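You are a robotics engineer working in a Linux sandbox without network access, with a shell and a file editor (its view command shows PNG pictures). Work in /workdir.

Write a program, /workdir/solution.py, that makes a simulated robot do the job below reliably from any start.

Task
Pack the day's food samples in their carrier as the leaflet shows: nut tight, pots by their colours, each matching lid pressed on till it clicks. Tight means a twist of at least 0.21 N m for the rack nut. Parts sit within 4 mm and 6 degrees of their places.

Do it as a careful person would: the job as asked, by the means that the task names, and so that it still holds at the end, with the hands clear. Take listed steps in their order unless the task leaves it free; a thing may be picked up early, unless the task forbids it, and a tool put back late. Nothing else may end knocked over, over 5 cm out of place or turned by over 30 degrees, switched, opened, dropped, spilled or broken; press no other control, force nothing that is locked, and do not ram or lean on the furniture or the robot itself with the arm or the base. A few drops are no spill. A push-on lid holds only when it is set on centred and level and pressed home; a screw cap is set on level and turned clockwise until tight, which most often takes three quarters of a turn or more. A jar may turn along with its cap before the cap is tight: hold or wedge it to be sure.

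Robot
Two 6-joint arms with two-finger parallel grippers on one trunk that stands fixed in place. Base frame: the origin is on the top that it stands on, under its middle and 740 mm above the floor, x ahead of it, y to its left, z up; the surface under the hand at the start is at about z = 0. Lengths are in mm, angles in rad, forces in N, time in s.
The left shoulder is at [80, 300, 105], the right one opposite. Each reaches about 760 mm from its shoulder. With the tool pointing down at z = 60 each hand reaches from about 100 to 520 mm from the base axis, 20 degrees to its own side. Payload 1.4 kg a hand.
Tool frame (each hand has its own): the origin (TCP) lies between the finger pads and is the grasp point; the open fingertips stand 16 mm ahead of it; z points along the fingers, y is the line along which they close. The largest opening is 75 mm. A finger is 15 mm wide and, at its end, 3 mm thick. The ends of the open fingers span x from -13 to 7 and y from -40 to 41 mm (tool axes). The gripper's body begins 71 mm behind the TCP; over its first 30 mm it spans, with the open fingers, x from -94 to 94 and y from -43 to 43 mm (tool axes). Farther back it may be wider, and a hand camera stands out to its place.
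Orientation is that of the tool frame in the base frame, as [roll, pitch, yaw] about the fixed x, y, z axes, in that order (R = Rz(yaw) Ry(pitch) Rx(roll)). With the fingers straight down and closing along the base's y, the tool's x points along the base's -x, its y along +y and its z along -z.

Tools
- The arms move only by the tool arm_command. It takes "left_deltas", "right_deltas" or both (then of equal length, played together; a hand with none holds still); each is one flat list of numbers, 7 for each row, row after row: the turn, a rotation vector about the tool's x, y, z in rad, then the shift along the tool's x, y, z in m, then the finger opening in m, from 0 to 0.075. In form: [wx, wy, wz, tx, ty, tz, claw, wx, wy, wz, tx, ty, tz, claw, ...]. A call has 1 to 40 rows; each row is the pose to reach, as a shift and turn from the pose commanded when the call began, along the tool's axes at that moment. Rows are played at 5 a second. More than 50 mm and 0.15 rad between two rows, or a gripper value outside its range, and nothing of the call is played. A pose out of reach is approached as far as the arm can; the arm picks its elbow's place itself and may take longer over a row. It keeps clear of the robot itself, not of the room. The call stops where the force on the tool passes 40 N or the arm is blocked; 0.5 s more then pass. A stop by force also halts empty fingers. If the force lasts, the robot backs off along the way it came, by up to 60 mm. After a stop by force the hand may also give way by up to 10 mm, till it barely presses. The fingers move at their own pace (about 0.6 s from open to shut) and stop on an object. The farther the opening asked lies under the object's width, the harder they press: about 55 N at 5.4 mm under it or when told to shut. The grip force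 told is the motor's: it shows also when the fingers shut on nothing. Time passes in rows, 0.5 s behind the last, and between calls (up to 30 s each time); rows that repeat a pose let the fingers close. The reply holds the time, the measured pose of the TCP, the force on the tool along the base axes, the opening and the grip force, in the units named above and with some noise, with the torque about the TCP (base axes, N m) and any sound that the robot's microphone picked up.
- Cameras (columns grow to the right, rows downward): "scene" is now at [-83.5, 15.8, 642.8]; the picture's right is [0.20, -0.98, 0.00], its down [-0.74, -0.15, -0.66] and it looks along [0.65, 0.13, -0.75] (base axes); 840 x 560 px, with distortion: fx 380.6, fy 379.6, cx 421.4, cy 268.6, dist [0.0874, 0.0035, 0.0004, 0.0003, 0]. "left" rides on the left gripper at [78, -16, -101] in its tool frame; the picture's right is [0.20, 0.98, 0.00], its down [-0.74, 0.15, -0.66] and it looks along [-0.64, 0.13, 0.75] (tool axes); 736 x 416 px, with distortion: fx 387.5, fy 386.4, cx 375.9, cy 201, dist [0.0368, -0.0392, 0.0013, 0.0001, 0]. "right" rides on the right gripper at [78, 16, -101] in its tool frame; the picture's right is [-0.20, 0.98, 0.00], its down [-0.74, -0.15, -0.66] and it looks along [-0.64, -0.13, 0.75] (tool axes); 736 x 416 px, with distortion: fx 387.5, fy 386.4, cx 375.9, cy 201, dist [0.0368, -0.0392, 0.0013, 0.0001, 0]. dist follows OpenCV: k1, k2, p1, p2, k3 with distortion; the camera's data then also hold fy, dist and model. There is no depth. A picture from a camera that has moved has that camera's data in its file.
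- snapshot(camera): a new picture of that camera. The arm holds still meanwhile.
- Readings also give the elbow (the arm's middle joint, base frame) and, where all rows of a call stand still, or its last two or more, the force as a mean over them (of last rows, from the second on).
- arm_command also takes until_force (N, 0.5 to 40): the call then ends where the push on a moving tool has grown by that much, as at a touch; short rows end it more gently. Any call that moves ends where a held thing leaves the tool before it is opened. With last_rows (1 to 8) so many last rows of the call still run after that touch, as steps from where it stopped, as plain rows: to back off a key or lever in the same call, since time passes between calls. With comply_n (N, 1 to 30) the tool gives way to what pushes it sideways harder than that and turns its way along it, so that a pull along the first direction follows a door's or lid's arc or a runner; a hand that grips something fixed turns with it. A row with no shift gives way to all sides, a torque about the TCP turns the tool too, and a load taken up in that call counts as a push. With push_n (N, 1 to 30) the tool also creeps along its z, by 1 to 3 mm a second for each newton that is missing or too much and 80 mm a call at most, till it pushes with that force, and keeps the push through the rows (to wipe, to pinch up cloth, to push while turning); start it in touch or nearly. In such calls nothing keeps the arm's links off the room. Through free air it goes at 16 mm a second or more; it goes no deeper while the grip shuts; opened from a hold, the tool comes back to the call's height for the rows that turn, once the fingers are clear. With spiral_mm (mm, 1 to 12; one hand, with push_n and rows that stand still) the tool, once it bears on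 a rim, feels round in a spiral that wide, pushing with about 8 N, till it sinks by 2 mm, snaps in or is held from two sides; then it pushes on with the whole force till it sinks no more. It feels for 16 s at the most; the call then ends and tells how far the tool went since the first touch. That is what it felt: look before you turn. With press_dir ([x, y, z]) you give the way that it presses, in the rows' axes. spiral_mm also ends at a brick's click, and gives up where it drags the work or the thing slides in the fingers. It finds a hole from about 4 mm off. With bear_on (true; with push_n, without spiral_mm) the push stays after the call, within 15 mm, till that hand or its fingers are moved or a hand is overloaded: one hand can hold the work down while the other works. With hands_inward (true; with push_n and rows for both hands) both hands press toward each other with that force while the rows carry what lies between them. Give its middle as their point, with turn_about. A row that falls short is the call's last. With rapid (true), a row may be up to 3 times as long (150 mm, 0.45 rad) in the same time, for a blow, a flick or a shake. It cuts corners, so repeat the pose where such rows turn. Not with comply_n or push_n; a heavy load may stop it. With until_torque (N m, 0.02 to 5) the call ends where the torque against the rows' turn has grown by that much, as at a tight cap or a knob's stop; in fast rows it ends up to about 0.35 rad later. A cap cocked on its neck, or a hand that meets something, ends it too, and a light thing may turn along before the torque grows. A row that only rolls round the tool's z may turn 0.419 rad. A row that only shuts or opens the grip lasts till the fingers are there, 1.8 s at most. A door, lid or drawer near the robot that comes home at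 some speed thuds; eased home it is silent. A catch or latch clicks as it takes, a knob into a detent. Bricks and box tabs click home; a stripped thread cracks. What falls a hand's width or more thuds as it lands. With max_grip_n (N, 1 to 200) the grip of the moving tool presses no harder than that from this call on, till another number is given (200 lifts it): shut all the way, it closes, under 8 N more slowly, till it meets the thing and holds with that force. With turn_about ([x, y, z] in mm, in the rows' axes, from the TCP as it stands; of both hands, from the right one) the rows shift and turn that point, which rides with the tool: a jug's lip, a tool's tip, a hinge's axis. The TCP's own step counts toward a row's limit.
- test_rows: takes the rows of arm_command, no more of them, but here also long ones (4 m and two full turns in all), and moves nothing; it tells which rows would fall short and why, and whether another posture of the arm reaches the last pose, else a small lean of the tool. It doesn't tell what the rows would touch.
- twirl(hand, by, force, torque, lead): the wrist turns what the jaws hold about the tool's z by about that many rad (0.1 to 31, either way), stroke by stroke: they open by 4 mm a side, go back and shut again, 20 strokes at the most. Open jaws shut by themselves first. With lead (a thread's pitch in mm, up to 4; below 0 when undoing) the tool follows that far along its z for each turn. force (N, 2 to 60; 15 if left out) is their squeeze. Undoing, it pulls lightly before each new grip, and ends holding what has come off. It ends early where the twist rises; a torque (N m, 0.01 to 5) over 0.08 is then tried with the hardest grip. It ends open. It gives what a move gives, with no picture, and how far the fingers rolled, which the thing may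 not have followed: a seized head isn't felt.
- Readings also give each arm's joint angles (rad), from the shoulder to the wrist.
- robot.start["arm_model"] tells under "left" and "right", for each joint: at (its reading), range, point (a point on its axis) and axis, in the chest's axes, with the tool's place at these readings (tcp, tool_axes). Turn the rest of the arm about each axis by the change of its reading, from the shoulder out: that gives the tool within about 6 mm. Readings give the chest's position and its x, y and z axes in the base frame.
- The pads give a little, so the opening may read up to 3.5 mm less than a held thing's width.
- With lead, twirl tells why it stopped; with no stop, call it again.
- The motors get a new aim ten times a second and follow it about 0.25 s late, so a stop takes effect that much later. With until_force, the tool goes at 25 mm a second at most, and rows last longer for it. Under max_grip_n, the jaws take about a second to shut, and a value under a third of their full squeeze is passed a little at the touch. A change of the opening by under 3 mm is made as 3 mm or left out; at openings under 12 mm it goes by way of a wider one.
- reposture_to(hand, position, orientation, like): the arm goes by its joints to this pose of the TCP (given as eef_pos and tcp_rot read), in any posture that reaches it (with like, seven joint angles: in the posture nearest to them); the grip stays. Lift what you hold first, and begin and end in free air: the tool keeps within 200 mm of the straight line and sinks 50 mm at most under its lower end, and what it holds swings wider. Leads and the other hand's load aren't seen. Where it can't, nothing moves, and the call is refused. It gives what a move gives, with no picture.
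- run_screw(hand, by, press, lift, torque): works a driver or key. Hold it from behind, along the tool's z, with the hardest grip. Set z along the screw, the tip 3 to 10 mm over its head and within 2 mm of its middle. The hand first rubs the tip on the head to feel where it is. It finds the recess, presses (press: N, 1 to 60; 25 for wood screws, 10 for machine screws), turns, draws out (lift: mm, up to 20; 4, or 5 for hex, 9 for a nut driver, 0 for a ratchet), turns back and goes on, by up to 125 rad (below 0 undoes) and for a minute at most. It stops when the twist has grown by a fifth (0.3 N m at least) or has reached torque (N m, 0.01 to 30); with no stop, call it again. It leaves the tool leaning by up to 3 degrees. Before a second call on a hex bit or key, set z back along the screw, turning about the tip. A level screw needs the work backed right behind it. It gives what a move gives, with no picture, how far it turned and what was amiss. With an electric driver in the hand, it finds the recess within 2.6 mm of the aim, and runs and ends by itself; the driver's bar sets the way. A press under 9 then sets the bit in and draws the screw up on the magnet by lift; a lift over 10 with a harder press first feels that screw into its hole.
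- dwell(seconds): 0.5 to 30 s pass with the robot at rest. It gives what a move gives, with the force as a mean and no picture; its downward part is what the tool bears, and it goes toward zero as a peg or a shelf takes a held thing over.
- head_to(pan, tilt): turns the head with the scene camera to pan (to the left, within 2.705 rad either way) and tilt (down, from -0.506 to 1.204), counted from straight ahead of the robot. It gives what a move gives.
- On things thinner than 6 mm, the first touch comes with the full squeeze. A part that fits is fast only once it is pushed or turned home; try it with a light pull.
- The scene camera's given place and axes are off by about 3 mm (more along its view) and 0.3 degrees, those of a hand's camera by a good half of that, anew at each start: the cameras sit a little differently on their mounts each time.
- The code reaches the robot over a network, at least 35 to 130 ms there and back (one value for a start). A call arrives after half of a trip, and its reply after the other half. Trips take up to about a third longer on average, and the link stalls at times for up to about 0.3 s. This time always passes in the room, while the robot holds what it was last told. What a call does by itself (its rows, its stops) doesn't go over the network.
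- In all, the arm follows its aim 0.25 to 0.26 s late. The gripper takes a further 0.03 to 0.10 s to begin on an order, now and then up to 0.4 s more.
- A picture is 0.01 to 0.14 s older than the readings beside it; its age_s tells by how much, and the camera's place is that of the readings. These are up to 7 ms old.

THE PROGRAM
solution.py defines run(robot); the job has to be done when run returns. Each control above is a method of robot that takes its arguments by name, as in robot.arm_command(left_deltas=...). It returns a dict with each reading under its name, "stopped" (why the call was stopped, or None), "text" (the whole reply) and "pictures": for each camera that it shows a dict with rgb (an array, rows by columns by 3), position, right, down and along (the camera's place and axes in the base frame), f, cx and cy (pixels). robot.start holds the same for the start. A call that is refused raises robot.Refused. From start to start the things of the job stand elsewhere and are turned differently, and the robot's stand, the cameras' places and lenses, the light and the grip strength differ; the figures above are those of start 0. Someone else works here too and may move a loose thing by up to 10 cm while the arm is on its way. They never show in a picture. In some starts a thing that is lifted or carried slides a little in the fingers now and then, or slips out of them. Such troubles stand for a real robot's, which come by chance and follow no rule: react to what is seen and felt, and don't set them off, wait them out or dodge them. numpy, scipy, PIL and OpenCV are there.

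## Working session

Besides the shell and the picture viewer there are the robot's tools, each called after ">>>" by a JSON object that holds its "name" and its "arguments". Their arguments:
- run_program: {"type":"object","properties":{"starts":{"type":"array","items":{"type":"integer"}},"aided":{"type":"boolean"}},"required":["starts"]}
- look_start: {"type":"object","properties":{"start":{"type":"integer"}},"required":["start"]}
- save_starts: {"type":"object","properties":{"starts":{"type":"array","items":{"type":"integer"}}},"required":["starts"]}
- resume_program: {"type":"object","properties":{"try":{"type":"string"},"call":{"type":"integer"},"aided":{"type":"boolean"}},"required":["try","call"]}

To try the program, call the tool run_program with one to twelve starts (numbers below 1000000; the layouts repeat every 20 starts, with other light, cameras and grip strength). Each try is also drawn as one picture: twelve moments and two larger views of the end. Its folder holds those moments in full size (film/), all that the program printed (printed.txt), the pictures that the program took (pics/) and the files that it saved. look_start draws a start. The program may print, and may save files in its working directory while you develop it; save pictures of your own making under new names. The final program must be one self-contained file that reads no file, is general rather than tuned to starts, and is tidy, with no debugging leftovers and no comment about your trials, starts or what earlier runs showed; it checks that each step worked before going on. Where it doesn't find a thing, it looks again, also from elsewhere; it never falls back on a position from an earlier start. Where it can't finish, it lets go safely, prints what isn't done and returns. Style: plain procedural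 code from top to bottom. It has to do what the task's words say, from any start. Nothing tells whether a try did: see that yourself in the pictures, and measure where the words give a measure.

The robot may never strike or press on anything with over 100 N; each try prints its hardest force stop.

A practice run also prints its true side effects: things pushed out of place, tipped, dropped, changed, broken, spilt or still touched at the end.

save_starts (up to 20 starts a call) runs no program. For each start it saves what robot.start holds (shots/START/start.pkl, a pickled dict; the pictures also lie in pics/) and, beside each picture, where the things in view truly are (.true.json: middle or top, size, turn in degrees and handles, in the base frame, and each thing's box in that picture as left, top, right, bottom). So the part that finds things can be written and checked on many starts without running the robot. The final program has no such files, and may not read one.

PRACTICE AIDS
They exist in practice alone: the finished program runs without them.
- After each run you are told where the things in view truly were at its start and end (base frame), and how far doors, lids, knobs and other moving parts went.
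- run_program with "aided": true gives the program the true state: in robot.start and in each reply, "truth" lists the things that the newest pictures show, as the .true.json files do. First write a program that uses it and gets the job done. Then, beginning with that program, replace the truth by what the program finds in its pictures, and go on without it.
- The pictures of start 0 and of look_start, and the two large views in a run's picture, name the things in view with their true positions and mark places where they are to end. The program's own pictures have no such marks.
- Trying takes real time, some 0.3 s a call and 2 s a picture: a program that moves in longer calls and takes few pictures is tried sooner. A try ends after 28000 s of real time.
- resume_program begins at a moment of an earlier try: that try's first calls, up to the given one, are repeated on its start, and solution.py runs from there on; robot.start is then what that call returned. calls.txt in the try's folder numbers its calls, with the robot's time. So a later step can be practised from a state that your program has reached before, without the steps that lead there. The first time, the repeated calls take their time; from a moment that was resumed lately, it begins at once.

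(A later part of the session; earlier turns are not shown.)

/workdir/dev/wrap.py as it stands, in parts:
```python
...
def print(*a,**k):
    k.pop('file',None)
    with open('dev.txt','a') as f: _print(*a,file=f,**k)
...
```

```bash
cd /workdir; sed -n 1,420p core.py
```

```text
"""Pack the day's food samples in their carrier.

The leaflet's order is followed: two cold packs, the rack, its nut, four pots, four lids.

The arms' readings are some millimetres and degrees off, so a Kalman filter holds the pose of every
thing and camera together with the errors of both arms.  Each picture corrects it, by matching the
known outlines of the things to the edges in the picture.  Every grasp and every setting down is
aimed from a fresh picture and checked in another.

Lengths are in mm, angles in rad.  Poses are 4x4 matrices; a thing's frame is at the middle of its foot.
"""
import itertools
from types import SimpleNamespace as Record

import cv2
import numpy as np
from scipy.linalg import block_diag
from scipy.spatial import ConvexHull
from scipy.spatial.transform import Rotation

DEG = np.pi / 180
UP = np.array([0.0, 0.0, 1.0])
inv = np.linalg.inv
norm = np.linalg.norm

# All that is known of the robot and the room; set_up() fills it.
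world = Record()


class Setback(Exception):
    """A step didn't work; the text tells how."""


# ------------------------------------------------------------------------------------------ poses

def pose(shift=(0, 0, 0), turn=(0, 0, 0)):
    """The pose, or poses, with this shift and rotation vector."""
    shift, turn = np.broadcast_arrays(np.asarray(shift, float), np.asarray(turn, float))
    T = np.zeros(shift.shape[:-1] + (4, 4))
    T[..., :3, :3] = Rotation.from_rotvec(np.array(turn).reshape(-1, 3)).as_matrix().reshape(turn.shape + (3,))
    T[..., :3, 3] = shift
    T[..., 3, 3] = 1
    return T


def pose_of(position, rotation):
    return pose(position, Rotation.from_matrix(rotation).as_rotvec())


def nudge(twist):
    return pose(twist[..., :3], twist[..., 3:])


def twist_of(T):
    return np.concatenate([T[..., :3, 3], Rotation.from_matrix(T[..., :3, :3]).as_rotvec()], -1)


def apply(T, points):
    """Points moved by one pose or by each of several."""
    return np.asarray(points, float) @ np.swapaxes(T[..., :3, :3], -1, -2) + T[..., None, :3, 3]


def adjoint(T):
    """Carries a twist given in the frame T over to the frame that T is given in."""
    R = T[:3, :3]
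    return np.block([[R, np.cross(T[:3, 3], R.T).T], [np.zeros((3, 3)), R]])


def unit(v):
    v = np.asarray(v, float)
    return v / np.maximum(norm(v, axis=-1, keepdims=True), 1e-9)


def yaw_of(T):
    return np.arctan2(T[1, 0], T[0, 0])


def tilt_of(T):
    return np.arccos(np.clip(T[2, 2], -1, 1))


def wrap(angle, period=2 * np.pi):
    return (angle + period / 2) % period - period / 2


# ----------------------------------------------------------------------------------------- shapes

# The corner of the carrier (signs of x and y) that bears each colour's label.
CORNERS = {'red': (-1, 1), 'blue': (1, 1), 'green': (-1, -1), 'yellow': (1, -1)}
HOLE_X, HOLE_Y = 46.1, 40.1
PIN_X, PIN_TOP, STUD_TOP = 89.2, 63.7, 105.0
FLOOR_TOP, PACK_TOP, WALL_TOP, TUBE_TOP, THREAD_START = 10.0, 32.0, 50.0, 91.0, 98.5
POCKET_Y, PACK_END, LID_REST = 40.0, 76.0, 60.0
HALF_WIDTH = {'tray': 110.0, 'carrier': 95.0, 'pack': 25.0, 'rack': 67.5, 'nut': 14.0, 'pot': 22.8, 'lid': 25.05}
REST_HEIGHT = {'tray': 0.0, 'carrier': 0.0, 'pack': 4.0, 'rack': 12.0, 'nut': 4.0, 'pot': 4.0, 'lid': 4.0}
ON_ITS_SIDE = pose((-33, 0, 20.2), (0, 86.5 * DEG, 0))  # a pot's pose then, from the spot under its middle
# The turn after which a thing looks the same again; round things have none.
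SYMMETRY = {'tray': np.pi, 'carrier': 2 * np.pi, 'pack': np.pi, 'rack': np.pi}

# How the colour steps across an outline, from outside to inside; 'any' takes every step.
STEPS = {'any': (0, 0, 0), 'light': (1, 1, 1), 'dark': (-1, -1, -1), 'ice': (-.8, .1, .7),
         'red': (1, -.5, -.5), 'green': (-.5, 1, -.5), 'blue': (-.7, -.1, .8), 'yellow': (.5, .5, -1)}
STEP_NAMES = list(STEPS)
STEP_WEIGHTS = unit(list(STEPS.values()))
# The range of each colour's hue in degrees; in a bright picture, green and blue fade toward each other.
HUES = {'red': (-19, 27), 'yellow': (26, 72), 'green': (95, 167), 'blue': (186, 245), 'ice': (170, 224),
        'food': (15, 98)}
TINTS = [*HUES, 'black']


def outline_points(points, along, outward, step):
    """Rows of an outline: the point, the way along the outline, the way out of it, the colour step."""
    points, along, outward = np.broadcast_arrays(points, unit(along), np.asarray(outward, float))
    return np.c_[points, along, outward, np.full(len(points), STEP_NAMES.index(step))]


def line(a, b, outward, step, count):
    way = np.subtract(b, a)
    return outline_points(a + way * (np.arange(count)[:, None] + .5) / count, way, outward, step)


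def rectangle(xs, ys, z, step, count_x, count_y):
    (x0, x1), (y0, y1) = sorted(xs), sorted(ys)
    return np.vstack([line((x0, y0, z), (x1, y0, z), (0, -1, 0), step, count_x),
                      line((x0, y1, z), (x1, y1, z), (0, 1, 0), step, count_x),
                      line((x0, y0, z), (x0, y1, z), (-1, 0, 0), step, count_y),
                      line((x1, y0, z), (x1, y1, z), (1, 0, 0), step, count_y)])


def circle(centre, radius, step, count, near=None, far=None, outward=None):
    """A level circle: all of it, or only the half near to a point, or the half far from it."""
    angle = np.arange(count) * 2 * np.pi / count
    spoke = np.c_[np.cos(angle), np.sin(angle), np.zeros(count)]
    rows = outline_points(centre + radius * spoke, np.cross(UP, spoke), spoke if outward is None else outward, step)
    for eye, side in ((near, 1), (far, -1)):
        if eye is not None:
            rows = rows[side * np.sum(unit(eye[:2] - rows[:, :2]) * spoke[:, :2], 1) > .15]
    return rows


def flanks(x, radius, z0, z1, step, count, eye):
    """The two straight sides of an upright cylinder, as seen from eye."""
    middle = np.arctan2(eye[1], eye[0] - x)
    half = np.arccos(min(1, radius / max(np.hypot(eye[1], eye[0] - x), 1)))
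    spokes = [np.array([np.cos(a), np.sin(a), 0]) for a in (middle - half, middle + half)]
    return np.vstack([line((x, 0, z0) + radius * s, (x, 0, z1) + radius * s, s, step, count) for s in spokes])


def carrier_outline(eye):
    parts = [rectangle((a * 80.3, a * 98.2), (b * 52.3, b * 94.2), 50.3, colour, 4, 9)
             for colour, (a, b) in CORNERS.items()]
    for a in (-1, 1):
        parts += [line((a * 100, -50, 50.3), (a * 100, 50, 50.3), (a, 0, 0), 'any', 8),
                  line((a * 77.5, -50, 50.3), (a * 77.5, 50, 50.3), (-a, 0, 0), 'any', 8),
                  line((-75, a * 95, 25), (75, a * 95, 25), (0, a, 0), 'any', 10),
                  line((-75, a * 86, 25), (75, a * 86, 25), (0, -a, 0), 'any', 10),
                  line((a * 58.3, -11, 21), (a * 58.3, 11, 21), (-a, 0, 0), 'any', 3),
                  flanks(a * PIN_X, 4, 52, 62, 'any', 3, eye),
                  circle((a * PIN_X, 0, 50.3), 4, 'any', 8, near=eye),
                  circle((a * PIN_X, 0, PIN_TOP), 3, 'any', 8, far=eye)]
    return parts + [flanks(0, 4, 20, 102, 'any', 12, eye), circle((0, 0, STUD_TOP), 3, 'any', 10, far=eye),
                    circle((0, 0, FLOOR_TOP), 4, 'any', 10, near=eye)]


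def pack_outline(eye):
    parts = [rectangle((x - 4, x + 4), (-18, 18), 22, 'light', 1, 7) for x in (-60.2, 0, 60.2)]
    rounding = 5.3
    for side, half, length, count in (((0, 1, 0), 25, 70, 18), ((0, -1, 0), 25, 70, 18),
                                      ((1, 0, 0), 76, 19, 6), ((-1, 0, 0), 76, 19, 6)):
        along = np.cross(UP, side)
        axis = np.multiply(side, half - rounding) + UP * (22 - rounding if eye @ side < half else rounding)
        outward = unit(np.cross(along, eye - axis))
        outward *= np.sign(outward @ side)
        middle = axis + rounding * outward
        parts.append(line(middle - length * along, middle + length * along, outward, 'ice', count))
    return parts


def finger_outline(width):
    parts = []
    for side in (-1, 1):
        for a, b, outward, count in (((6, 3.36, 12), (6, 6.89, -8), (0, 1, 0), 10),
                                     ((6, 10.29, -18), (6, 20.34, -42), (0, 1, 0), 10),
                                     ((-17.75, .05, 2), (-52.33, 2.4, -36), (-1, -1, 0), 16),
                                     ((5, .9, 16.87), (5, 1.7, 16.87), (0, 0, 1), 2)):
            ends = (np.array([a, b]) + (0, width / 2, 0)) * (1, side, 1)
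            parts.append(line(*ends, np.multiply(outward, (1, side, 1)), 'dark', count))
    return parts


def band_shows(eye):
    """Whether the coloured band round a pot can be made out; from straight above it can't."""
    return norm(eye[:2]) - 23 > .15 * abs(eye[2] - 46)


def food_shows(eye):
    return eye[2] - 66 > .3 * norm(eye[:2])


def pot_outline(colour, eye, close):
    parts = []
    if band_shows(eye):
        top_step = colour if close or colour == 'yellow' else 'any'  # else the yellow lid passes for its pot
        parts += [flanks(0, 22.8, 39, 53, colour, 3, eye),
                  circle((0, 0, 38.3), 22.8, colour, 36, near=eye, outward=-UP),
                  circle((0, 0, 56), 22.8, top_step, 36, near=eye, outward=UP)]
    if not food_shows(eye):
        side = {'near' if eye[2] > 0 else 'far': eye}
        return parts + [flanks(0, 21, 6, 34, 'any', 9, eye), circle((0, 0, 0), 20.2, 'any', 36, **side),
                        circle((0, 0, 66), 22.5, 'any', 20, near=eye)]
    parts += [circle((0, 0, 62.2), 21, 'any' if close else 'yellow', 36, far=eye),
              circle((0, 0, 0), 20.2, 'any', 28 if close else 44, near=eye)]
    if close:
        return parts + [circle((0, 0, 66), 22.5, 'any', 28, far=eye)]
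    return parts + [circle((0, 0, 64), 21, 'yellow', 36, near=eye)]


def outline(thing, eye):
    """The edges that a thing shows to an eye at this place of the thing's own frame."""
    colour, close = thing.colour, norm(eye) < 400
    if thing.kind == 'carrier':
        parts = carrier_outline(eye)
    elif thing.kind == 'fingers':
        parts = finger_outline(thing.parent.width)
    elif thing.kind == 'pack':
        parts = pack_outline(eye)
    elif thing.kind == 'tray':
        parts = [line((a * 110, -130, z), (a * 110, 130, z), (a, 0, 0), 'dark', 24)
                 for a in (-1, 1) for z in [2 if a * eye[0] > 110 else 9]]
        parts += [line((-95, a * 145, z), (95, a * 145, z), (0, a, 0), 'dark', 18)
                  for a in (-1, 1) for z in [2 if a * eye[1] > 145 else 9]]
    elif thing.kind == 'rack':
        parts = [circle((a * HOLE_X, b * HOLE_Y, 4.4), 23.5, 'any', 24) for a, b in CORNERS.values()]
        parts += [circle((a * PIN_X, 0, 4.4), 4.7, 'any', 8) for a in (-1, 1)]
        parts += [rectangle((-100, 100), (-67.5, 67.5), 4.4, 'any', 20, 14), circle((0, 0, 41), 10.9, 'any', 16),
                  circle((0, 0, 41), 4.6, 'dark', 10), circle((0, 0, 4.4), 10.9, 'dark', 16, near=eye),
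                  flanks(0, 10.9, 6, 38, 'dark', 5, eye)]
    elif thing.kind == 'pot':
        parts = pot_outline(colour, eye, close)
    elif thing.kind == 'lid':
        parts = [circle((0, 0, 12), 25.05, colour, 48, far=eye), circle((0, 0, 12), 25.05, 'any', 36, near=eye),
                 circle((0, 0, 0), 25.05, colour if close else 'any', 48, near=eye, outward=-UP),
                 flanks(0, 25.05, 2, 10, colour, 2, eye)]
    else:
        parts = [circle((0, 0, 14), 14.25, 'any', 36, far=eye), circle((0, 0, 14), 14, 'any', 36, near=eye),
                 circle((0, 0, 14), 4.25, 'dark', 12), circle((0, 0, 0), 14, 'dark', 36, near=eye, outward=-UP)]
    rows = np.vstack(parts)
    rows[:, 3:6] *= np.sign(np.sum(np.cross(rows[:, 3:6], rows[:, 6:9]) * (eye - rows[:, :3]), 1))[:, None]
    return rows


def patches(thing, eye):
    """Points of a thing whose colour is known, and those colours as numbers in TINTS."""
    if thing.kind == 'carrier':
        spots = [((a * x, b * y, 50.3), colour) for colour, (a, b) in CORNERS.items()
                 for x, y in ((89, 58), (85, 73), (93, 73), (89, 88))]
    elif thing.kind == 'pack':
        spots = [((x, y, 22), 'ice') for x in (-69, -45, -15, 15, 45, 69) for y in (-14, 14)]
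    elif thing.kind == 'lid':
        spots = [((*spot[:2], 12), thing.colour) for spot in circle((0, 0, 0), 18, 'any', 12)]
    elif thing.kind == 'pot':
        spots = [(spot[:3], 'food') for spot in circle((0, 0, 62.2), 12, 'any', 6) if food_shows(eye)]
        if band_shows(eye):
            spots += [(spot[:3], thing.colour) for spot in circle((0, 0, 46), 22.8, 'any', 20, near=eye)]
    elif thing.kind == 'nut' and norm(eye[:2]) > .35 * eye[2]:
        spots = [(spot[:3], 'black') for spot in circle((0, 0, 7), 14, 'any', 16, near=eye)]
    else:
        spots = []
    return np.reshape([spot for spot, _ in spots], (-1, 3)), np.array([TINTS.index(tint) for _, tint in spots], int)


def solid(points):
    """The convex hull of these points."""
    hull = ConvexHull(np.array(list(points), float))
    return Record(planes=np.unique(hull.equations.round(6), axis=0), corners=hull.points,
                  faces=hull.points[hull.simplices])


def skin(solids):
    """Points all over the surface of solids, some 6 mm apart."""
    points = []
    for face in np.vstack([part.faces for part in solids]):
        n = int(norm(face - np.roll(face, 1, 0), axis=1).max() / 5) + 1
        points.append(np.array([(i, j, n - i - j) for i in range(n + 1) for j in range(n + 1 - i)]) / n @ face)
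    points = np.vstack(points)
    return np.vstack([points[np.unique(points // 6, axis=0, return_index=True)[1]]] + [part.corners for part in solids])


def block(xs, ys, zs):
    return solid(itertools.product(xs, ys, zs))


def drum(radius, z0, z1, x=0):
    return solid(np.vstack([circle((x, 0, z), radius * 1.02, 'any', 12)[:, :3] for z in (z0, z1)]))


SOLIDS = {
    'tray': [block((a * 106, a * 110), (-145, 145), (0, 10)) for a in (-1, 1)]
            + [block((-110, 110), (a * 141, a * 145), (0, 10)) for a in (-1, 1)],
    'carrier': [block((a * 77.5, a * 100), (-95, 95), (0, WALL_TOP)) for a in (-1, 1)]
               + [block((-78, 78), (a * 86, a * 95), (0, 25)) for a in (-1, 1)]
               + [drum(4, WALL_TOP, PIN_TOP, a * PIN_X) for a in (-1, 1)]
               + [drum(4, 0, STUD_TOP), block((-100, 100), (-95, 95), (0, FLOOR_TOP))],
    'pack': [solid(point for x, y, z in ((76, 25, (4, 18)), (72, 21, (0, 22)))
                   for point in itertools.product((-x, x), (-y, y), z))],
    'rack': [block((-100, 100), (-67.5, 67.5), (0, 4.4)), drum(10.9, 0, 41)],
    'nut': [drum(14, 0, 14)],
    'pot': [drum(21, 0, 62.2)],
    'lid': [drum(25.05, 0, 12)],
}

# Cuts through a finger, from its tip up: tool z, the span in x, the span in y outward from the pad.
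FINGERTIP = 16.5
FINGER_CUTS = ((FINGERTIP, (-5.4, 5.4), (0, 2.6)), (-12, (-31, 6), (0, 7.8)), (-52, (-67, 6.5), (0, 24.5)),
               (-64, (-78, 7), (0, 24.5)))
FINGER_SOLIDS = [solid((x, y, z) for z, xs, ys in pair for x in xs for y in ys)
                 for pair in zip(FINGER_CUTS, FINGER_CUTS[1:])]
# The gripper's rail, its motor and the camera on its stalk: spans in the tool's x, y and z.
HAND_BLOCKS = (((-94, 8), (-62, 62), (-100, -64)), ((-80, -8), (-36, 36), (-200, -100)),
               ((8, 60), (-24, 24), (-135, -95)), ((60, 96), (-36, 36), (-135, -84)))
HAND_SOLIDS = [block(*spans) for spans in HAND_BLOCKS]
FINGER_SKIN, HAND_SKIN = skin(FINGER_SOLIDS), skin(HAND_SOLIDS)


# ------------------------------------------------------------------------------------- kinematics

JOINT_AXES = np.array([(0, 0, 1), (0, 1, 0), (0, 1, 0), (0, 1, 0), (1, 0, 0), (0, 0, 1)], float)
# How far each joint trails its command through friction.
LAGS = np.array([6.5, 17, 14, 12, 13, 13]) * 1e-3
# How hard each joint pulls toward its command, in N m a rad.
STIFFNESS = np.array([80, 80, 80, 10, 10, 10])
# What is added to the joint commands against the arm's sag, till better is learnt.
FIRST_TRIM = np.array([0, -6, -2, 0, 0, 0]) * 1e-3
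LINK_MASSES = np.array([0, .7, 1.2, .9, .4, .8, .3])


def chain(arm, q):
    """The poses of the six joints and of the tool, in the frame of the arm's foot, for one set of angles or many."""
    turns = np.insert(JOINT_AXES * np.asarray(q)[..., None], 6, 0, axis=-2)
    return np.array(list(itertools.accumulate(np.moveaxis(pose(arm.links, turns), -3, 0), np.matmul)))


def joints_for(arm, T):
    """The joint angles that put the tool at T (in the frame of the arm's foot); out of reach, the elbow's is 0."""
    upper, fore, wrist = arm.links[2:5, 2]
    R = T[..., :3, :3]
    x, y, z = np.moveaxis(T[..., :3, 3] - R @ arm.links[6], -1, 0)
    swing = np.arctan2(y, x)
    cos, sin = np.cos(swing)[..., None], np.sin(swing)[..., None]
    ahead, across = cos * R[..., 0, :] + sin * R[..., 1, :], cos * R[..., 1, :] - sin * R[..., 0, :]
    pitch = np.arctan2(ahead[..., 2], R[..., 2, 2]) % (2 * np.pi)
    out = np.hypot(x, y) - arm.links[1, 0] - wrist * np.sin(pitch)
    high = z - arm.links[1, 2] - wrist * np.cos(pitch)
    bend = (out ** 2 + high ** 2 - upper ** 2 - fore ** 2) / (2 * upper * fore)
    elbow = np.arccos(np.clip(bend, -1, 1))
    shoulder = np.arctan2(out, high) - np.arctan2(fore * np.sin(elbow), upper + fore * np.cos(elbow))
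    return np.stack([swing, shoulder, elbow, pitch - shoulder - elbow, -np.arcsin(across[..., 2]),
                     np.arctan2(across[..., 0], across[..., 1])], -1)


def joint_twists(links):
    """How each joint moves what it carries, as twists in the frame that the links are given in."""
    axes = np.einsum('jab,jb->ja', links[:6, :3, :3], JOINT_AXES)
    return np.vstack([np.cross(links[:6, :3, 3], axes).T, axes.T])


def weight_torques(arm, q, masses):
    """The torques (N m) on the joints from masses (kg) at the joints and at the tool."""
    links = chain(arm, q)
    places, axes = links[:, :3, 3], joint_twists(links)[3:].T
    moments = np.cross(places[None] - places[:6, None], -9.8e-3 * UP) * masses[:, None]
    return np.einsum('jmk,jk,jm->j', moments, axes, np.triu(np.ones((6, 7))))


def error_terms(arm, q, play):
    """How the true joint angles differ from those read: by an offset, play in the gears, bending and drift."""
    return np.hstack([np.eye(6), np.diag(play), np.diag(weight_torques(arm, q, LINK_MASSES)), np.eye(6)])


# ----------------------------------------------------------------------------------------- filter

DRIFT = 1.2e-3


def add_unknowns(sigmas):
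    first = len(world.cov)
    world.cov = block_diag(world.cov, np.diag(np.square(sigmas)))
    return slice(first, len(world.cov))


def spread(mm, degrees):
    """Standard deviations of a twist; each part is one number, or three for x, y and z."""
    return np.r_[np.broadcast_to(mm, 3), np.broadcast_to(degrees, 3) * DEG]


def add_frame(kind, parent, T, sigmas, **more):
    """A frame whose pose on its parent is unknown by a twist of the given spread."""
    frame = Record(kind=kind, parent=parent, T=T, columns=add_unknowns(sigmas), **more)
    world.frames.append(frame)
    return frame


def locate(frame):
    """A frame's pose in the room, and the twist by which each unknown moves it."""
    if frame is None:
        return np.eye(4), np.zeros((6, len(world.cov)))
    T, slopes = locate(frame.parent)
    if frame.kind == 'hand':
        terms = error_terms(frame, frame.q, frame.play)
        links = T @ chain(frame, frame.q + terms @ frame.errors)
        slopes[:, frame.columns] += joint_twists(links) @ terms
        return links[6], slopes
    T = T @ frame.T
    slopes[:, frame.columns] += adjoint(T)
    return T, slopes


def where(frame):
    return locate(frame)[0]
```

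```bash
cd /workdir; cat > /tmp/unused.py <<'E'
import ast,collections,sys
src=open('core.py').read(); t=ast.parse(src)
loads=collections.Counter(n.id for n in ast.walk(t) if isinstance(n,ast.Name) and isinstance(n.ctx,ast.Load))
top=[]
for n in t.body:
    if isinstance(n,(ast.FunctionDef,ast.ClassDef)): top.append(n.name)
    elif isinstance(n,ast.Assign):
        for x in n.targets:
            top+= [m.id for m in ast.walk(x) if isinstance(m,ast.Name)]
    elif isinstance(n,(ast.Import,ast.ImportFrom)):
        top+=[(a.asname or a.name) for a in n.names]
print('unused top', [x for x in top if not loads[x]])
print('dups',[k for k,v in collections.Counter(top).items() if v>1])
import builtins
for f in ast.walk(t):
    if isinstance(f,ast.FunctionDef):
        st={n.id for n in ast.walk(f) if isinstance(n,ast.Name) and isinstance(n.ctx,ast.Store)}|{a.arg for g in ast.walk(f) if isinstance(g,(ast.FunctionDef,ast.Lambda)) for a in g.args.args+g.args.kwonlyargs+[x for x in (g.args.vararg,g.args.kwarg) if x]}|{g.name for g in ast.walk(f) if isinstance(g,(ast.FunctionDef,ast.ExceptHandler)) and g is not f and g.name}
        ld={n.id for n in ast.walk(f) if isinstance(n,ast.Name) and isinstance(n.ctx,ast.Load)}
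        u=[x for x in st-ld if x!='_']
        if u: print(f.name,'unused',u)
        m=[x for x in ld-st if x not in top and not hasattr(builtins,x)]
        if m and f in t.body: print(f.name,'undefined',m)
E
python3 /tmp/unused.py; sed -n 420,960p core.py
```

```text
unused top []
dups []


def relate(frame, viewer):
    """A frame's pose in another, and the twist in its own axes by which each unknown moves it there."""
    (T, slopes), (V, viewer_slopes) = locate(frame), locate(viewer)
    return inv(V) @ T, adjoint(inv(T)) @ (slopes - viewer_slopes)


def correct(frame, viewer, T, information, pull):
    """Take in a measured pose T of a frame in another, with the information and the rest of pull about T."""
    taken = np.zeros(len(world.cov))
    for _ in range(3):
        now, H = relate(frame, viewer)
        gain = world.cov @ H.T @ inv(np.eye(6) + information @ H @ world.cov @ H.T)
        total = gain @ (pull + information @ (H @ taken - twist_of(inv(T) @ now)))
        for other in world.frames:
            other.T = other.T @ nudge((total - taken)[other.columns])
        for arm in world.arms:
            arm.errors += (total - taken)[arm.columns]
        taken = total
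    cov = world.cov - gain @ information @ H @ world.cov
    world.cov = (cov + cov.T) / 2


def loosen(frame, sigmas):
    """Allow that a frame has moved by about this much."""
    world.cov[frame.columns, frame.columns] += np.diag(np.square(sigmas))


def attach(thing, parent):
    """From now on the thing moves with this parent: a hand, another thing, or None for the room."""
    thing.T, H = relate(thing, parent)
    change = np.eye(len(world.cov))
    change[thing.columns] = H
    world.cov = change @ world.cov @ change.T
    thing.parent = parent


def stands_on(frame, other):
    """Whether a frame is the other one or moves with it."""
    return frame is other or frame is not None and stands_on(frame.parent, other)


def note_joints(arm, q):
    """Take in new joint readings; the farther the arm has gone, the more of its drift is new."""
    kept = np.exp(-norm(q - arm.q) / .6 - np.abs(q - arm.q) / .3)
    drift = slice(arm.columns.stop - 6, arm.columns.stop)
    arm.errors[-6:] *= kept
    world.cov[drift] *= kept[:, None]
    world.cov[:, drift] *= kept
    world.cov[drift, drift] += np.diag(DRIFT ** 2 * (1 - kept ** 2))
    arm.q = q


def read_pose(reply, name):
    return pose(reply[name + '_eef_pos'], Rotation.from_euler('xyz', reply[name + '_tcp_rot']).as_rotvec())


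def camera_pose(picture):
    return pose_of(picture['position'], np.transpose([picture['right'], picture['down'], picture['along']]))


def add_arm(start, name):
    """An arm's record: its build from the robot's own model, its unknown errors and its camera."""
    model = {key: np.array(value, float) for key, value in start['arm_model'][name].items()}
    used = np.ptp(model['range'], axis=1) > 0
    points, axes = model['point'][used] + start['chest position'], model['axis'][used]
    tool = pose_of(model['tcp'] + start['chest position'], model['tool_axes'].T)
    wrist = points[5] + axes[5] * ((points[4] - points[5]) @ axes[5])
    foot = pose(points[0] * (1, 1, 0))
    links = np.array([(0, 0, 0), (norm((points[1] - points[0])[:2]), 0, points[1, 2]),
                      UP * norm(points[2] - points[1]), UP * norm(points[3] - points[2]),
                      UP * norm(wrist - points[3]), (0, 0, 0), -apply(inv(tool), [wrist])[0]])
    arm = Record(kind='hand', name=name, foot=foot, links=links, errors=np.zeros(24), play=np.zeros(6),
                 parent=add_frame('foot', None, foot, spread((5, 5, 3), (.8, .8, 2))), held=None,
                 width=start[name + '_width'], opening=75.0, side=np.sign(foot[1, 3]))
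    arm.columns = add_unknowns(np.r_[np.full(6, 3 * DEG), np.full(6, 1.5e-3), np.full(6, 1.5e-3), np.full(6, DRIFT)])
    arm.errors[6:12] = -1.5e-3
    home = joints_for(arm, inv(foot) @ tool)
    signs = np.sign(np.sum(joint_twists(chain(arm, home))[3:].T * axes, 1))
    arm.limits = np.sort(home[:, None] + signs[:, None] * (model['range'][used] - model['at'][used, None]), 1)
    arm.limits[2, 0] = .1  # the elbow stays bent
    arm.q = joints_for(arm, inv(foot) @ read_pose(start, name))
    arm.command = arm.q.copy()
    arm.mount = inv(read_pose(start, name)) @ camera_pose(start['pictures'][name])
    arm.camera = add_frame('camera', arm, arm.mount, spread((1.5, 1.5, 2), .2), name=name)
    arm.fingers = add_frame('fingers', arm, np.eye(4), np.zeros(6), name='fingers', colour=None)
    arm.trim, arm.tracked = FIRST_TRIM, False
    arm.solids = [drum(46, -20, length + 30) for length in links[2:5, 2]]
    return arm


def add_thing(kind, name, colour=None):
    thing = add_frame(kind, None, np.eye(4), np.zeros(6), name=name, colour=colour, found=False, sure=False,
                      not_at=[], clicked=False, tight=False, twists=[])
    world.things.append(thing)
    return thing


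def set_up(robot):
    vars(world).clear()
    vars(world).update(robot=robot, cov=np.zeros((0, 0)), frames=[], things=[], vacated=[], failures=[], snaps=0,
                       random=np.random.default_rng(0))
    world.left, world.right = world.arms = [add_arm(robot.start, name) for name in ('left', 'right')]
    world.head = add_frame('head', None, camera_pose(robot.start['pictures']['scene']), np.zeros(6))
    world.scene = add_frame('camera', world.head, np.eye(4), spread((2.5, 2.5, 4), .3), name='scene')
    world.carrier, world.rack = add_thing('carrier', 'carrier'), add_thing('rack', 'rack')
    world.packs = [add_thing('pack', f'cold pack {number}') for number in (1, 2)]
    world.pots = {colour: add_thing('pot', f'{colour} pot', colour) for colour in CORNERS}
    world.lids = {colour: add_thing('lid', f'{colour} lid', colour) for colour in CORNERS}
    world.nut, world.tray = add_thing('nut', 'nut'), add_thing('tray', 'pot tray')


# ----------------------------------------------------------------------------------------- seeing

# How much of its outline and colours a thing has to show: to count as found, as moved, and as at its known place.
CLEAR_MERIT = {'tray': .85, 'carrier': .6, 'pack': .6, 'rack': .6, 'nut': .6, 'pot': .52, 'lid': .72}
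MOVED_MERIT = .72
FAIR_MERIT = {'tray': .6, 'carrier': .6, 'pack': .6, 'rack': .6, 'nut': .5, 'pot': .5, 'lid': .53, 'fingers': .6}


def bodies(skip=()):
    """All that is known to take up room, as pairs of a pose and the solids in its frame."""
    return [(where(thing), SOLIDS[thing.kind]) for thing in world.things
            if thing.found and not any(thing is other for other in skip)]


def arm_bodies(arm):
    links = where(arm.parent) @ chain(arm, arm.q + error_terms(arm, arm.q, arm.play) @ arm.errors)
    fingers = [links[6] @ np.diag([1, side, 1, 1]) @ pose((0, arm.width / 2, 0)) for side in (-1, 1)]
    return ([(T, FINGER_SOLIDS) for T in fingers] + [(links[6], HAND_SOLIDS)]
            + [(T, [part]) for T, part in zip(links[1:4], arm.solids)])


def hidden(points, eye, blockers, margin):
    """Which points lie behind one of the bodies, as seen from eye."""
    behind = np.zeros(len(points), bool)
    for T, solids in blockers:
        local = np.c_[np.vstack([points, eye]), np.ones(len(points) + 1)] @ inv(T).T
        for part in solids:
            outside = local @ part.planes.T - margin
            here, there = outside[:-1], outside[-1]
            if there.max() > 0:
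                fall = here - there
                crossing = here / np.where(np.abs(fall) < 1e-9, 1e-9, fall)
                enters = np.where(fall >= 0, crossing, 0).max(1)
                behind |= np.maximum(enters, 0) < np.where(fall < 0, crossing, 1).min(1)
    return behind


def develop(camera, picture):
    """A picture made ready for matching."""
    image = cv2.GaussianBlur(np.float32(picture['rgb']), (0, 0), .7)
    soft = cv2.GaussianBlur(image, (0, 0), 1)
    chroma = soft @ np.exp(2j * np.pi * np.arange(3) / 3) / (soft.mean(2) + 8)
    coloured, hue = np.abs(chroma) > .13, np.angle(chroma) / DEG
    tints = [coloured & ((hue - low) % 360 < high - low) for low, high in HUES.values()]
    tints.append(image.max(2) < .4 * np.percentile(image.max(2), 85))
    slopes = np.stack([cv2.Sobel(image, -1, *order, scale=1 / 8) for order in ((1, 0), (0, 1))], -1)
    return Record(camera=camera, lens=picture, image=image, tints=np.dstack(tints), slopes=slopes, maps={},
                  glare=cv2.erode(image.min(2), np.ones((5, 5))) > 245,
                  arms=[body for arm in world.arms for body in arm_bodies(arm)])


def project(view, points):
    """Pixels of points given in the camera's frame; those behind the camera land far outside."""
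    lens = view.lens
    depth = np.maximum(points[..., 2], 1)
    x, y = points[..., 0] / depth, points[..., 1] / depth
    k1, k2, p1, p2, k3 = lens.get('dist', np.zeros(5))
    r = np.minimum(x * x + y * y, 2.5)
    gain = 1 + r * (k1 + r * (k2 + r * k3))
    return np.stack([lens['cx'] + lens['f'] * (x * gain + 2 * p1 * x * y + p2 * (r + 2 * x * x)),
                     lens['cy'] + lens.get('fy', lens['f']) * (y * gain + p1 * (r + 2 * y * y) + 2 * p2 * x * y)], -1)


def project_edges(view, T, edges):
    """Pixels and outward normals of an outline, for one pose in the camera's frame or for many."""
    pixels = project(view, apply(T, edges[:, :3]))
    along = unit(project(view, apply(T, edges[:, :3] + .3 * edges[:, 3:6])) - pixels)
    return pixels, np.stack([along[..., 1], -along[..., 0]], -1)


def pixel_slopes(view, T, points):
    """How the pixels of points move with a twist of their frame."""
    small = np.diag(spread(.1, .05))
    moved = project(view, apply(T @ nudge(small), points)) - project(view, apply(T, points))
    return np.moveaxis(moved, 0, -1) / np.diag(small)


def look_up(picture, pixels):
    column = np.clip(pixels[..., 0] + .5, 0, picture.shape[1] - 1).astype(int)
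    return picture[np.clip(pixels[..., 1] + .5, 0, picture.shape[0] - 1).astype(int), column]


def in_sight(view, thing, T, points):
    """Which points of a thing at T in the camera's frame show in the picture."""
    eye = where(view.camera)
    local = apply(T, points)
    pixels = project(view, local)
    seen = (local[:, 2] > 20) & np.all((pixels > 4) & (pixels < np.subtract(view.image.shape[1::-1], 5)), 1)
    if thing.kind in SOLIDS:
        for blockers, margin in ((view.arms, 1.5), (bodies([thing]), 1), ([(eye @ T, SOLIDS[thing.kind])], -1.2)):
            seen[seen] = ~hidden(apply(eye, local[seen]), eye[:3, 3], blockers, margin)
    return seen


def visible_outline(view, thing, T):
    """The edges of a thing that should show, and their share of all that face the camera.  Glare hides plain ones."""
    edges = outline(thing, inv(T)[:3, 3])
    plain = edges[:, 9] == STEP_NAMES.index('any')
    seen = in_sight(view, thing, T, edges[:, :3])
    seen &= ~(plain & look_up(view.glare, project(view, apply(T, edges[:, :3]))))
    return edges[seen], seen.mean()


def edge_map(view, step, blur):
    """Strength and direction of one kind of colour step in each pixel, as complex numbers, spread out."""
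    if (step, blur) not in view.maps:
        if (step, 0) not in view.maps:
            slope = view.slopes[..., 0] + 1j * view.slopes[..., 1]
            if STEP_NAMES[step] == 'any':
                sharp = (slope ** 2).sum(2) / ((np.abs(slope) ** 2).sum(2) + 50)
            else:
                slope = -slope @ STEP_WEIGHTS[step]
                sharp = slope / np.sqrt(np.abs(slope) ** 2 + 25)
            sharp[[0, -1]] = sharp[:, [0, -1]] = 0
            view.maps[step, 0] = np.float32(np.dstack([sharp.real, sharp.imag]))
        view.maps[step, blur] = cv2.GaussianBlur(view.maps[step, 0], (0, 0), blur).view(np.complex64)[..., 0]
    return view.maps[step, blur]


def edge_scores(view, poses, edges, blur):
    """How well an outline lies on the picture's edges at each of many poses, to within about blur pixels."""
    pixels, normals = project_edges(view, poses, edges)
    facing = normals[..., 0] - 1j * normals[..., 1]
    blur = 2 ** (round(2 * np.log2(np.clip(blur, .7, 16))) / 2)
    total = np.zeros(len(poses))
    for step in np.unique(edges[:, 9]).astype(int):
        some = edges[:, 9] == step
        power = 2 if STEP_NAMES[step] == 'any' else 1
        total += (look_up(edge_map(view, step, blur), pixels[:, some]) * facing[:, some] ** power).real.sum(1)
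    return total / len(edges)


def tint_matches(view, T, points, tints):
    return look_up(view.tints, project(view, apply(T, points)))[..., np.arange(len(tints)), tints]


def nearest_edges(view, pixels, normals, steps, reach):
    """For each pixel, how far along its normal the best edge within reach lies, and whether there is one."""
    offsets = np.arange(-reach - 1, reach + 1.1, .5)
    along = normals[:, None, ::-1] * (1, -1)
    line_pixels = pixels[:, None] + offsets[:, None] * normals[:, None]
    profile = np.mean([cv2.remap(view.image, np.float32(line_pixels + side * along), None, cv2.INTER_LINEAR,
                                 borderMode=cv2.BORDER_REPLICATE) for side in (-1, 0, 1)], 0)
    change = profile[:, :-2] - profile[:, 2:]
    weights = STEP_WEIGHTS[steps.astype(int)]
    strength = np.where(weights.any(1)[:, None], np.einsum('nsk,nk->ns', change, weights), norm(change, axis=2))
    before, here, after, offsets = strength[:, :-2], strength[:, 1:-1], strength[:, 2:], offsets[2:-2]
    merit = np.sqrt(np.maximum(here, 0)) * np.exp(-(offsets / reach) ** 2)
    merit *= (here >= before) & (here > after) & (here > 4)
    best = np.arange(len(pixels)), merit.argmax(1)
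    shift = .25 * (before - after)[best] / np.minimum((before - 2 * here + after)[best], -1e-6)
    return offsets[best[1]] + np.clip(shift, -.5, .5), merit[best] > 0


def rough_scores(view, poses, edges, spots, blur):
    """How well a thing's outline and colours agree with the picture at each of many poses."""
    scores = blur * edge_scores(view, poses, edges[::len(edges) // 90 + 1], blur)
    return scores + .5 * tint_matches(view, poses, *spots).mean(1) if len(spots[1]) else scores


def pixel_scatter(view, T, points, cov):
    slopes = pixel_slopes(view, T, points)
    return np.sqrt(np.einsum('nak,kl,nal->', slopes, cov, slopes) / len(points) / 2)


def visible_patches(view, thing, T):
    points, tints = patches(thing, inv(T)[:3, 3])
    seen = in_sight(view, thing, T, points)
    return points[seen], tints[seen]


def rough_twist(view, thing, T, edges, cov):
    """The twist within cov that lays an outline best on the picture, by ever narrower random draws."""
    scatter = pixel_scatter(view, T, edges[:, :3], cov)
    values, vectors = np.linalg.eigh(cov)
    root = vectors * np.sqrt(np.maximum(values, 0))
    best, size, spots = np.zeros((1, 6)), 1.2, visible_patches(view, thing, T)
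    while size * scatter > 1.5:
        count = int(np.clip(8 * (size * scatter) ** 2, 300, 6000))
        draws = np.vstack([best, best[np.arange(count) % len(best)] + size * world.random.normal(size=(count, 6))])
        scores = rough_scores(view, T @ nudge(draws @ root.T), edges, spots, np.clip(size * scatter / 5, 1, 8))
        best = draws[np.argsort(-scores * np.exp(-np.sum(draws ** 2, 1) / 120))[:10]]
        size *= .4
    return root @ best[0]


def match(view, thing, T, cov):
    """Fit a thing's outline to a picture, near the pose T in the camera's frame; None if too little shows."""
    edges, share = visible_outline(view, thing, T)
    if len(edges) < 14:
        return None
    twist = rough_twist(view, thing, T, edges, cov)
    for turn, reach in enumerate((4, 3, 3, 2, 2, 2)):
        at = T @ nudge(twist)
        if turn % 3 == 0:
            edges, share = visible_outline(view, thing, at)
        if len(edges) < 14:
            return None
        pixels, normals = project_edges(view, at, edges)
        misses, exists = nearest_edges(view, pixels, normals, edges[:, 9], reach)
        slopes = np.einsum('na,nak->nk', normals, pixel_slopes(view, at, edges[:, :3]))
        weights = exists / (1 + (misses / (.3 * reach)) ** 2) ** (1 if reach > 2 else 2)
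        weights *= 4 * min(1, 16 / max(weights.sum(), 1))
        information, pull = (slopes.T * weights) @ slopes, (slopes.T * weights) @ misses
        twist = np.linalg.solve(np.eye(6) + cov @ information, cov @ (pull + information @ twist))
    points, tints = visible_patches(view, thing, at)
    right = tint_matches(view, at, points, tints)
    coloured = min([right[tints == tint].mean() for tint in set(tints) if np.sum(tints == tint) > 2] + [.5])
    merit = np.mean(exists & (np.abs(misses) < .9)) * (.5 + coloured)
    return Record(T=at, twist=twist, information=information, pull=pull, share=share, merit=merit)


def settled(thing, poses, heights):
    """Upright poses, raised and tilted to where a thing would come to rest on a map of heights."""
    foot = skin(SOLIDS[thing.kind])
    foot = foot[foot[:, 2] < .1]
    cells = map_cells(apply(poses, foot))
    ground = np.maximum(heights[cells[..., 0], cells[..., 1]], 2) - poses[:, 2, 3:]
    slopes = np.zeros((len(poses), 3))
    for step in np.geomspace(.2, .01, 24):
        slopes += step * unit(foot[(ground - slopes @ foot.T).argmax(1)])
    steepness = norm(slopes, axis=1, keepdims=True)
    rest = pose(np.outer((ground - slopes @ foot.T).max(1), UP), unit(np.cross(slopes, UP)) * np.arctan(steepness))
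    return (poses @ rest)[steepness[:, 0] < .9]


def facing(poses, eye):
    """Poses of a round thing, each turned about its axis till its x points to the eye."""
    x, y, _ = apply(inv(poses), [eye])[:, 0].T
    return poses @ pose(turn=np.outer(np.arctan2(y, x), UP))


def stances(thing, places, eye, fallen):
    """For each way in which a thing may stand, its poses at all the places.

    It is upright at its usual height; if it has fallen, it rests on whatever lies there, and a pot may be on its side.
    """
    if thing.kind in SYMMETRY:
        yaws = np.arange(0, SYMMETRY[thing.kind], (2 if thing.kind == 'tray' else 6) * DEG)
        stacks = [pose(places, yaw * UP) for yaw in yaws]
    else:
        stacks = [facing(pose(places), eye)]
    if fallen:
        heights = height_map(bodies([thing]))
        stacks = [settled(thing, poses, heights) for poses in stacks]
    if fallen and thing.kind == 'pot':
        stacks += [facing(pose(places, yaw * UP) @ ON_ITS_SIDE, eye) for yaw in np.arange(0, 360, 12) * DEG]
    return stacks


def likely_poses(view, thing, middle, radius, fallen=False):
    """The few poses in the room, within radius of a point, where a picture most suggests a thing."""
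    camera = where(view.camera)
    eye, pitch = camera[:3, 3], 7 if thing.kind in SYMMETRY else 3
    places = np.mgrid[90:600:pitch, -500:500:pitch, 0:1].reshape(3, -1).T + UP * REST_HEIGHT[thing.kind]
    places = places[norm(places[:, :2] - middle[:2], axis=1) < radius]
    pixels = project(view, apply(inv(camera), places))
    places = places[np.all((pixels > 0) & (pixels < view.image.shape[1::-1]), 1)]
    if not len(places):
        return []
    blur = max(1, .45 * pitch * view.lens['f'] / np.median(norm(eye - places, axis=1)))
    poses, scores = [np.zeros((0, 4, 4))], [[]]
    for some in filter(len, stances(thing, places, eye, fallen)):
        usual_eye = np.array([1, 1, 5e3]) if thing.kind in SYMMETRY else np.median(apply(inv(some), [eye])[:, 0], 0)
        edges, spots = outline(thing, usual_eye), patches(thing, usual_eye)
        if len(spots[1]):
            some = some[tint_matches(view, inv(camera) @ some, *spots).mean(1) > .3]
        poses.append(some)
        scores.append(rough_scores(view, inv(camera) @ some, edges, spots, blur))
    poses = np.concatenate(poses)[np.argsort(-np.concatenate(scores))[:4000]]
    for other in world.things:
        beside = not fallen and other.parent is None and 'tray' not in (thing.kind, other.kind)
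        if other.found and other is not thing and (beside or other.kind == thing.kind):
            apart = norm(poses[:, :2, 3] - where(other)[:2, 3], axis=1)
            poses = poses[apart > .75 * (HALF_WIDTH[thing.kind] + HALF_WIDTH[other.kind])]
    for place in thing.not_at:
        poses = poses[norm(poses[:, :2, 3] - place, axis=1) > 12]
    best = []
    while len(poses) and len(best) < 6:
        best.append(poses[0])
        poses = poses[norm(poses[:, :2, 3] - poses[0, :2, 3], axis=1) > 14]
    return best


def search(view, thing, guesses, lift):
    """Try guesses at the pose of a thing, whose height may be off by about lift; take it in if it shows clearly."""
    attach(thing, None)
    cov, last, fits = np.diag(spread((3, 3, 1 + lift), (.5 + .7 * lift, .5 + .7 * lift, 3)) ** 2), thing.T, []
    least_merit = MOVED_MERIT if thing.found else CLEAR_MERIT[thing.kind]
    for T in guesses:
        thing.T = T  # what stands on it goes along, and hides the right parts of it
        fit = match(view, thing, inv(where(view.camera)) @ T, cov)
        if (fit and fit.share > (.3 if thing is world.carrier else .45) and fit.merit > least_merit
                and (thing.kind != 'pot' or band_shows(inv(fit.T)[:3, 3]))):
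            fits.append((fit, T))
    thing.T = last
    if fits:
        fit, thing.T = max(fits, key=lambda pair: pair[0].merit * pair[0].share ** .3)
        thing.sure &= thing.found and norm((thing.T - last)[:3, 3]) < 12
        thing.found = True
        world.cov[thing.columns] = world.cov[:, thing.columns] = 0
        loosen(thing, spread((20, 20, lift), (.7 * lift, .7 * lift, 10)))
        correct(thing, view.camera, fit.T, fit.information, fit.pull)
    return bool(fits)


def search_upright(view, thing, middle=(0, 0), radius=1e3, lift=.5):
    return search(view, thing, likely_poses(view, thing, middle, radius), lift)


def search_fallen(view, thing, point):
    """Look for a thing that may have fallen at a point, or may stand anywhere else."""
    guesses = likely_poses(view, thing, point, 130, fallen=True) + likely_poses(view, thing, point, 1e3)
    return search(view, thing, guesses, 7)


def least_share(thing):
    """How much of its outline a thing has to show to be judged; of the rack in the carrier, a hole or two will do."""
    return .085 if thing is world.rack and thing.parent is world.carrier else .25


def agrees(thing, fit):
    return fit is not None and fit.share > .8 * least_share(thing) and fit.merit > FAIR_MERIT[thing.kind]


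def leeway(thing):
    """The covariance of how far a thing may have got unseen: little in the carrier; in a hand it may slide and sway."""
    if thing.parent is None:
        return np.diag(spread((5, 5, 3), (3, 3, 4)) ** 2)
    if stands_on(thing.parent, world.carrier):
        return np.diag(spread(1.5, 1.5) ** 2)
    swing = adjoint(inv(thing.T))[:, 4] * 8 * DEG
    return np.diag(spread((5, 5, 1 + HOLDS[thing.kind].slide / 3), (3, 3, 4)) ** 2) + np.outer(swing, swing)


def search_in_hand(view, thing, T):
    """A clear fit of a held thing that has slid or swung far from its pose T in the camera's frame; else None."""
    hold, fits = HOLDS[thing.kind], []
    pad = inv(thing.T) @ pose((0, 0, FINGERTIP - hold.pad))
    for slide, swing in itertools.product(np.linspace(0, hold.slide, 3), np.arange(-45, 46, 15) * DEG):
        guess = T @ pad @ pose(turn=(0, swing, 0)) @ inv(pad) @ pose(-slide * UP)
        fit = match(view, thing, guess, np.diag(spread(3.5, 3.5) ** 2))
        if agrees(thing, fit) and fit.merit > .7:
            fit.twist = twist_of(inv(T) @ fit.T)
            fits.append(fit)
    return max(fits, key=lambda fit: fit.merit, default=None)


def follow(view, thing):
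    """Correct the filter from how a thing shows near its known place: True, False if it isn't there, None if hidden."""
    T, H = relate(thing, view.camera)
    cov = H @ world.cov @ H.T
    edges, share = visible_outline(view, thing, T)
    if share < least_share(thing) or len(edges) < 14:
        return None
    if thing.kind not in ('carrier', 'fingers') and pixel_scatter(view, T, edges[:, :3], cov) > 20:
        return None
    fit = match(view, thing, T, cov + np.diag(spread(.4, .2) ** 2))
    if (not agrees(thing, fit) or fit.merit < .75) and thing.kind != 'fingers':
        wider = match(view, thing, T, cov + leeway(thing))
        if agrees(thing, wider) and (fit is None or wider.merit > fit.merit + .08):
            fit = wider
    if any(thing is arm.held for arm in world.arms) and (fit is None or fit.merit < .6):
        fit = search_in_hand(view, thing, T) or fit
    if not agrees(thing, fit):
        return False
    if view.camera is world.scene and norm(fit.twist[:3]) < 6:
        return True  # the head's pictures repeat their errors, so they count only where something has changed
    surprise = fit.twist @ np.linalg.solve(np.eye(6) + fit.information @ cov, fit.information @ fit.twist)
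    if surprise > 30 and thing.kind != 'fingers':
        world.cov[thing.columns, thing.columns] += np.outer(fit.twist, fit.twist) + np.diag(spread(.3, .1) ** 2)
    correct(thing, view.camera, fit.T, fit.information, fit.pull)
    return True


def take_picture(camera):
    return develop(camera, world.robot.snapshot(camera=camera.name)['pictures'][camera.name])


def take_in(view):
    """Correct the filter from all known things in a picture; view.shows tells which were there."""
    hand = view.camera.parent
    if hand.kind == 'hand' and hand.held is None and hand.width > 70:
        follow(view, hand.fingers)
    view.shows = {}
    for thing in world.things:
        if thing.found:
            view.shows[thing.name] = follow(view, thing)
            thing.sure |= hand.kind == 'hand' and bool(view.shows[thing.name])
            view.arms = [body for arm in world.arms for body in arm_bodies(arm)]
    return view


def look(camera):
    return take_in(take_picture(camera))


# ----------------------------------------------------------------------------------------- moving

# Where a descent begins, beside its line: so the joints that it doesn't use always come from one side.
SIDESTEP = np.array([.015, -.03, 0, 0, .03, .03])
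RUN_UP = 24.0


def tool_pose(point, heading, lean):
    """The tool at a point with its camera behind it as seen along heading, and its tips leaning that way."""
    heading, lean = np.asarray(heading, float)[..., None], np.asarray(lean, float)[..., None]
    return pose(point, heading * UP) @ pose(turn=(np.pi - lean) * (0, 1, 0))


def heading_of(T):
    return np.arctan2(-T[..., 0, 1], T[..., 1, 1])


def ready_pose(arm, direction):
    """The tool held high and clear of the arm, in a direction from its foot."""
    return tool_pose(arm.foot[:3, 3] + 270 * spoke(direction) + 190 * UP, direction, .25)


def spoke(angle):
    return np.stack([np.cos(angle), np.sin(angle), np.zeros_like(angle)], -1)


def bearing(arm, point):
    """The direction and the distance of a point from the arm's foot."""
    x, y = point[:2] - arm.foot[:2, 3]
    return np.arctan2(y, x), np.hypot(x, y)
```

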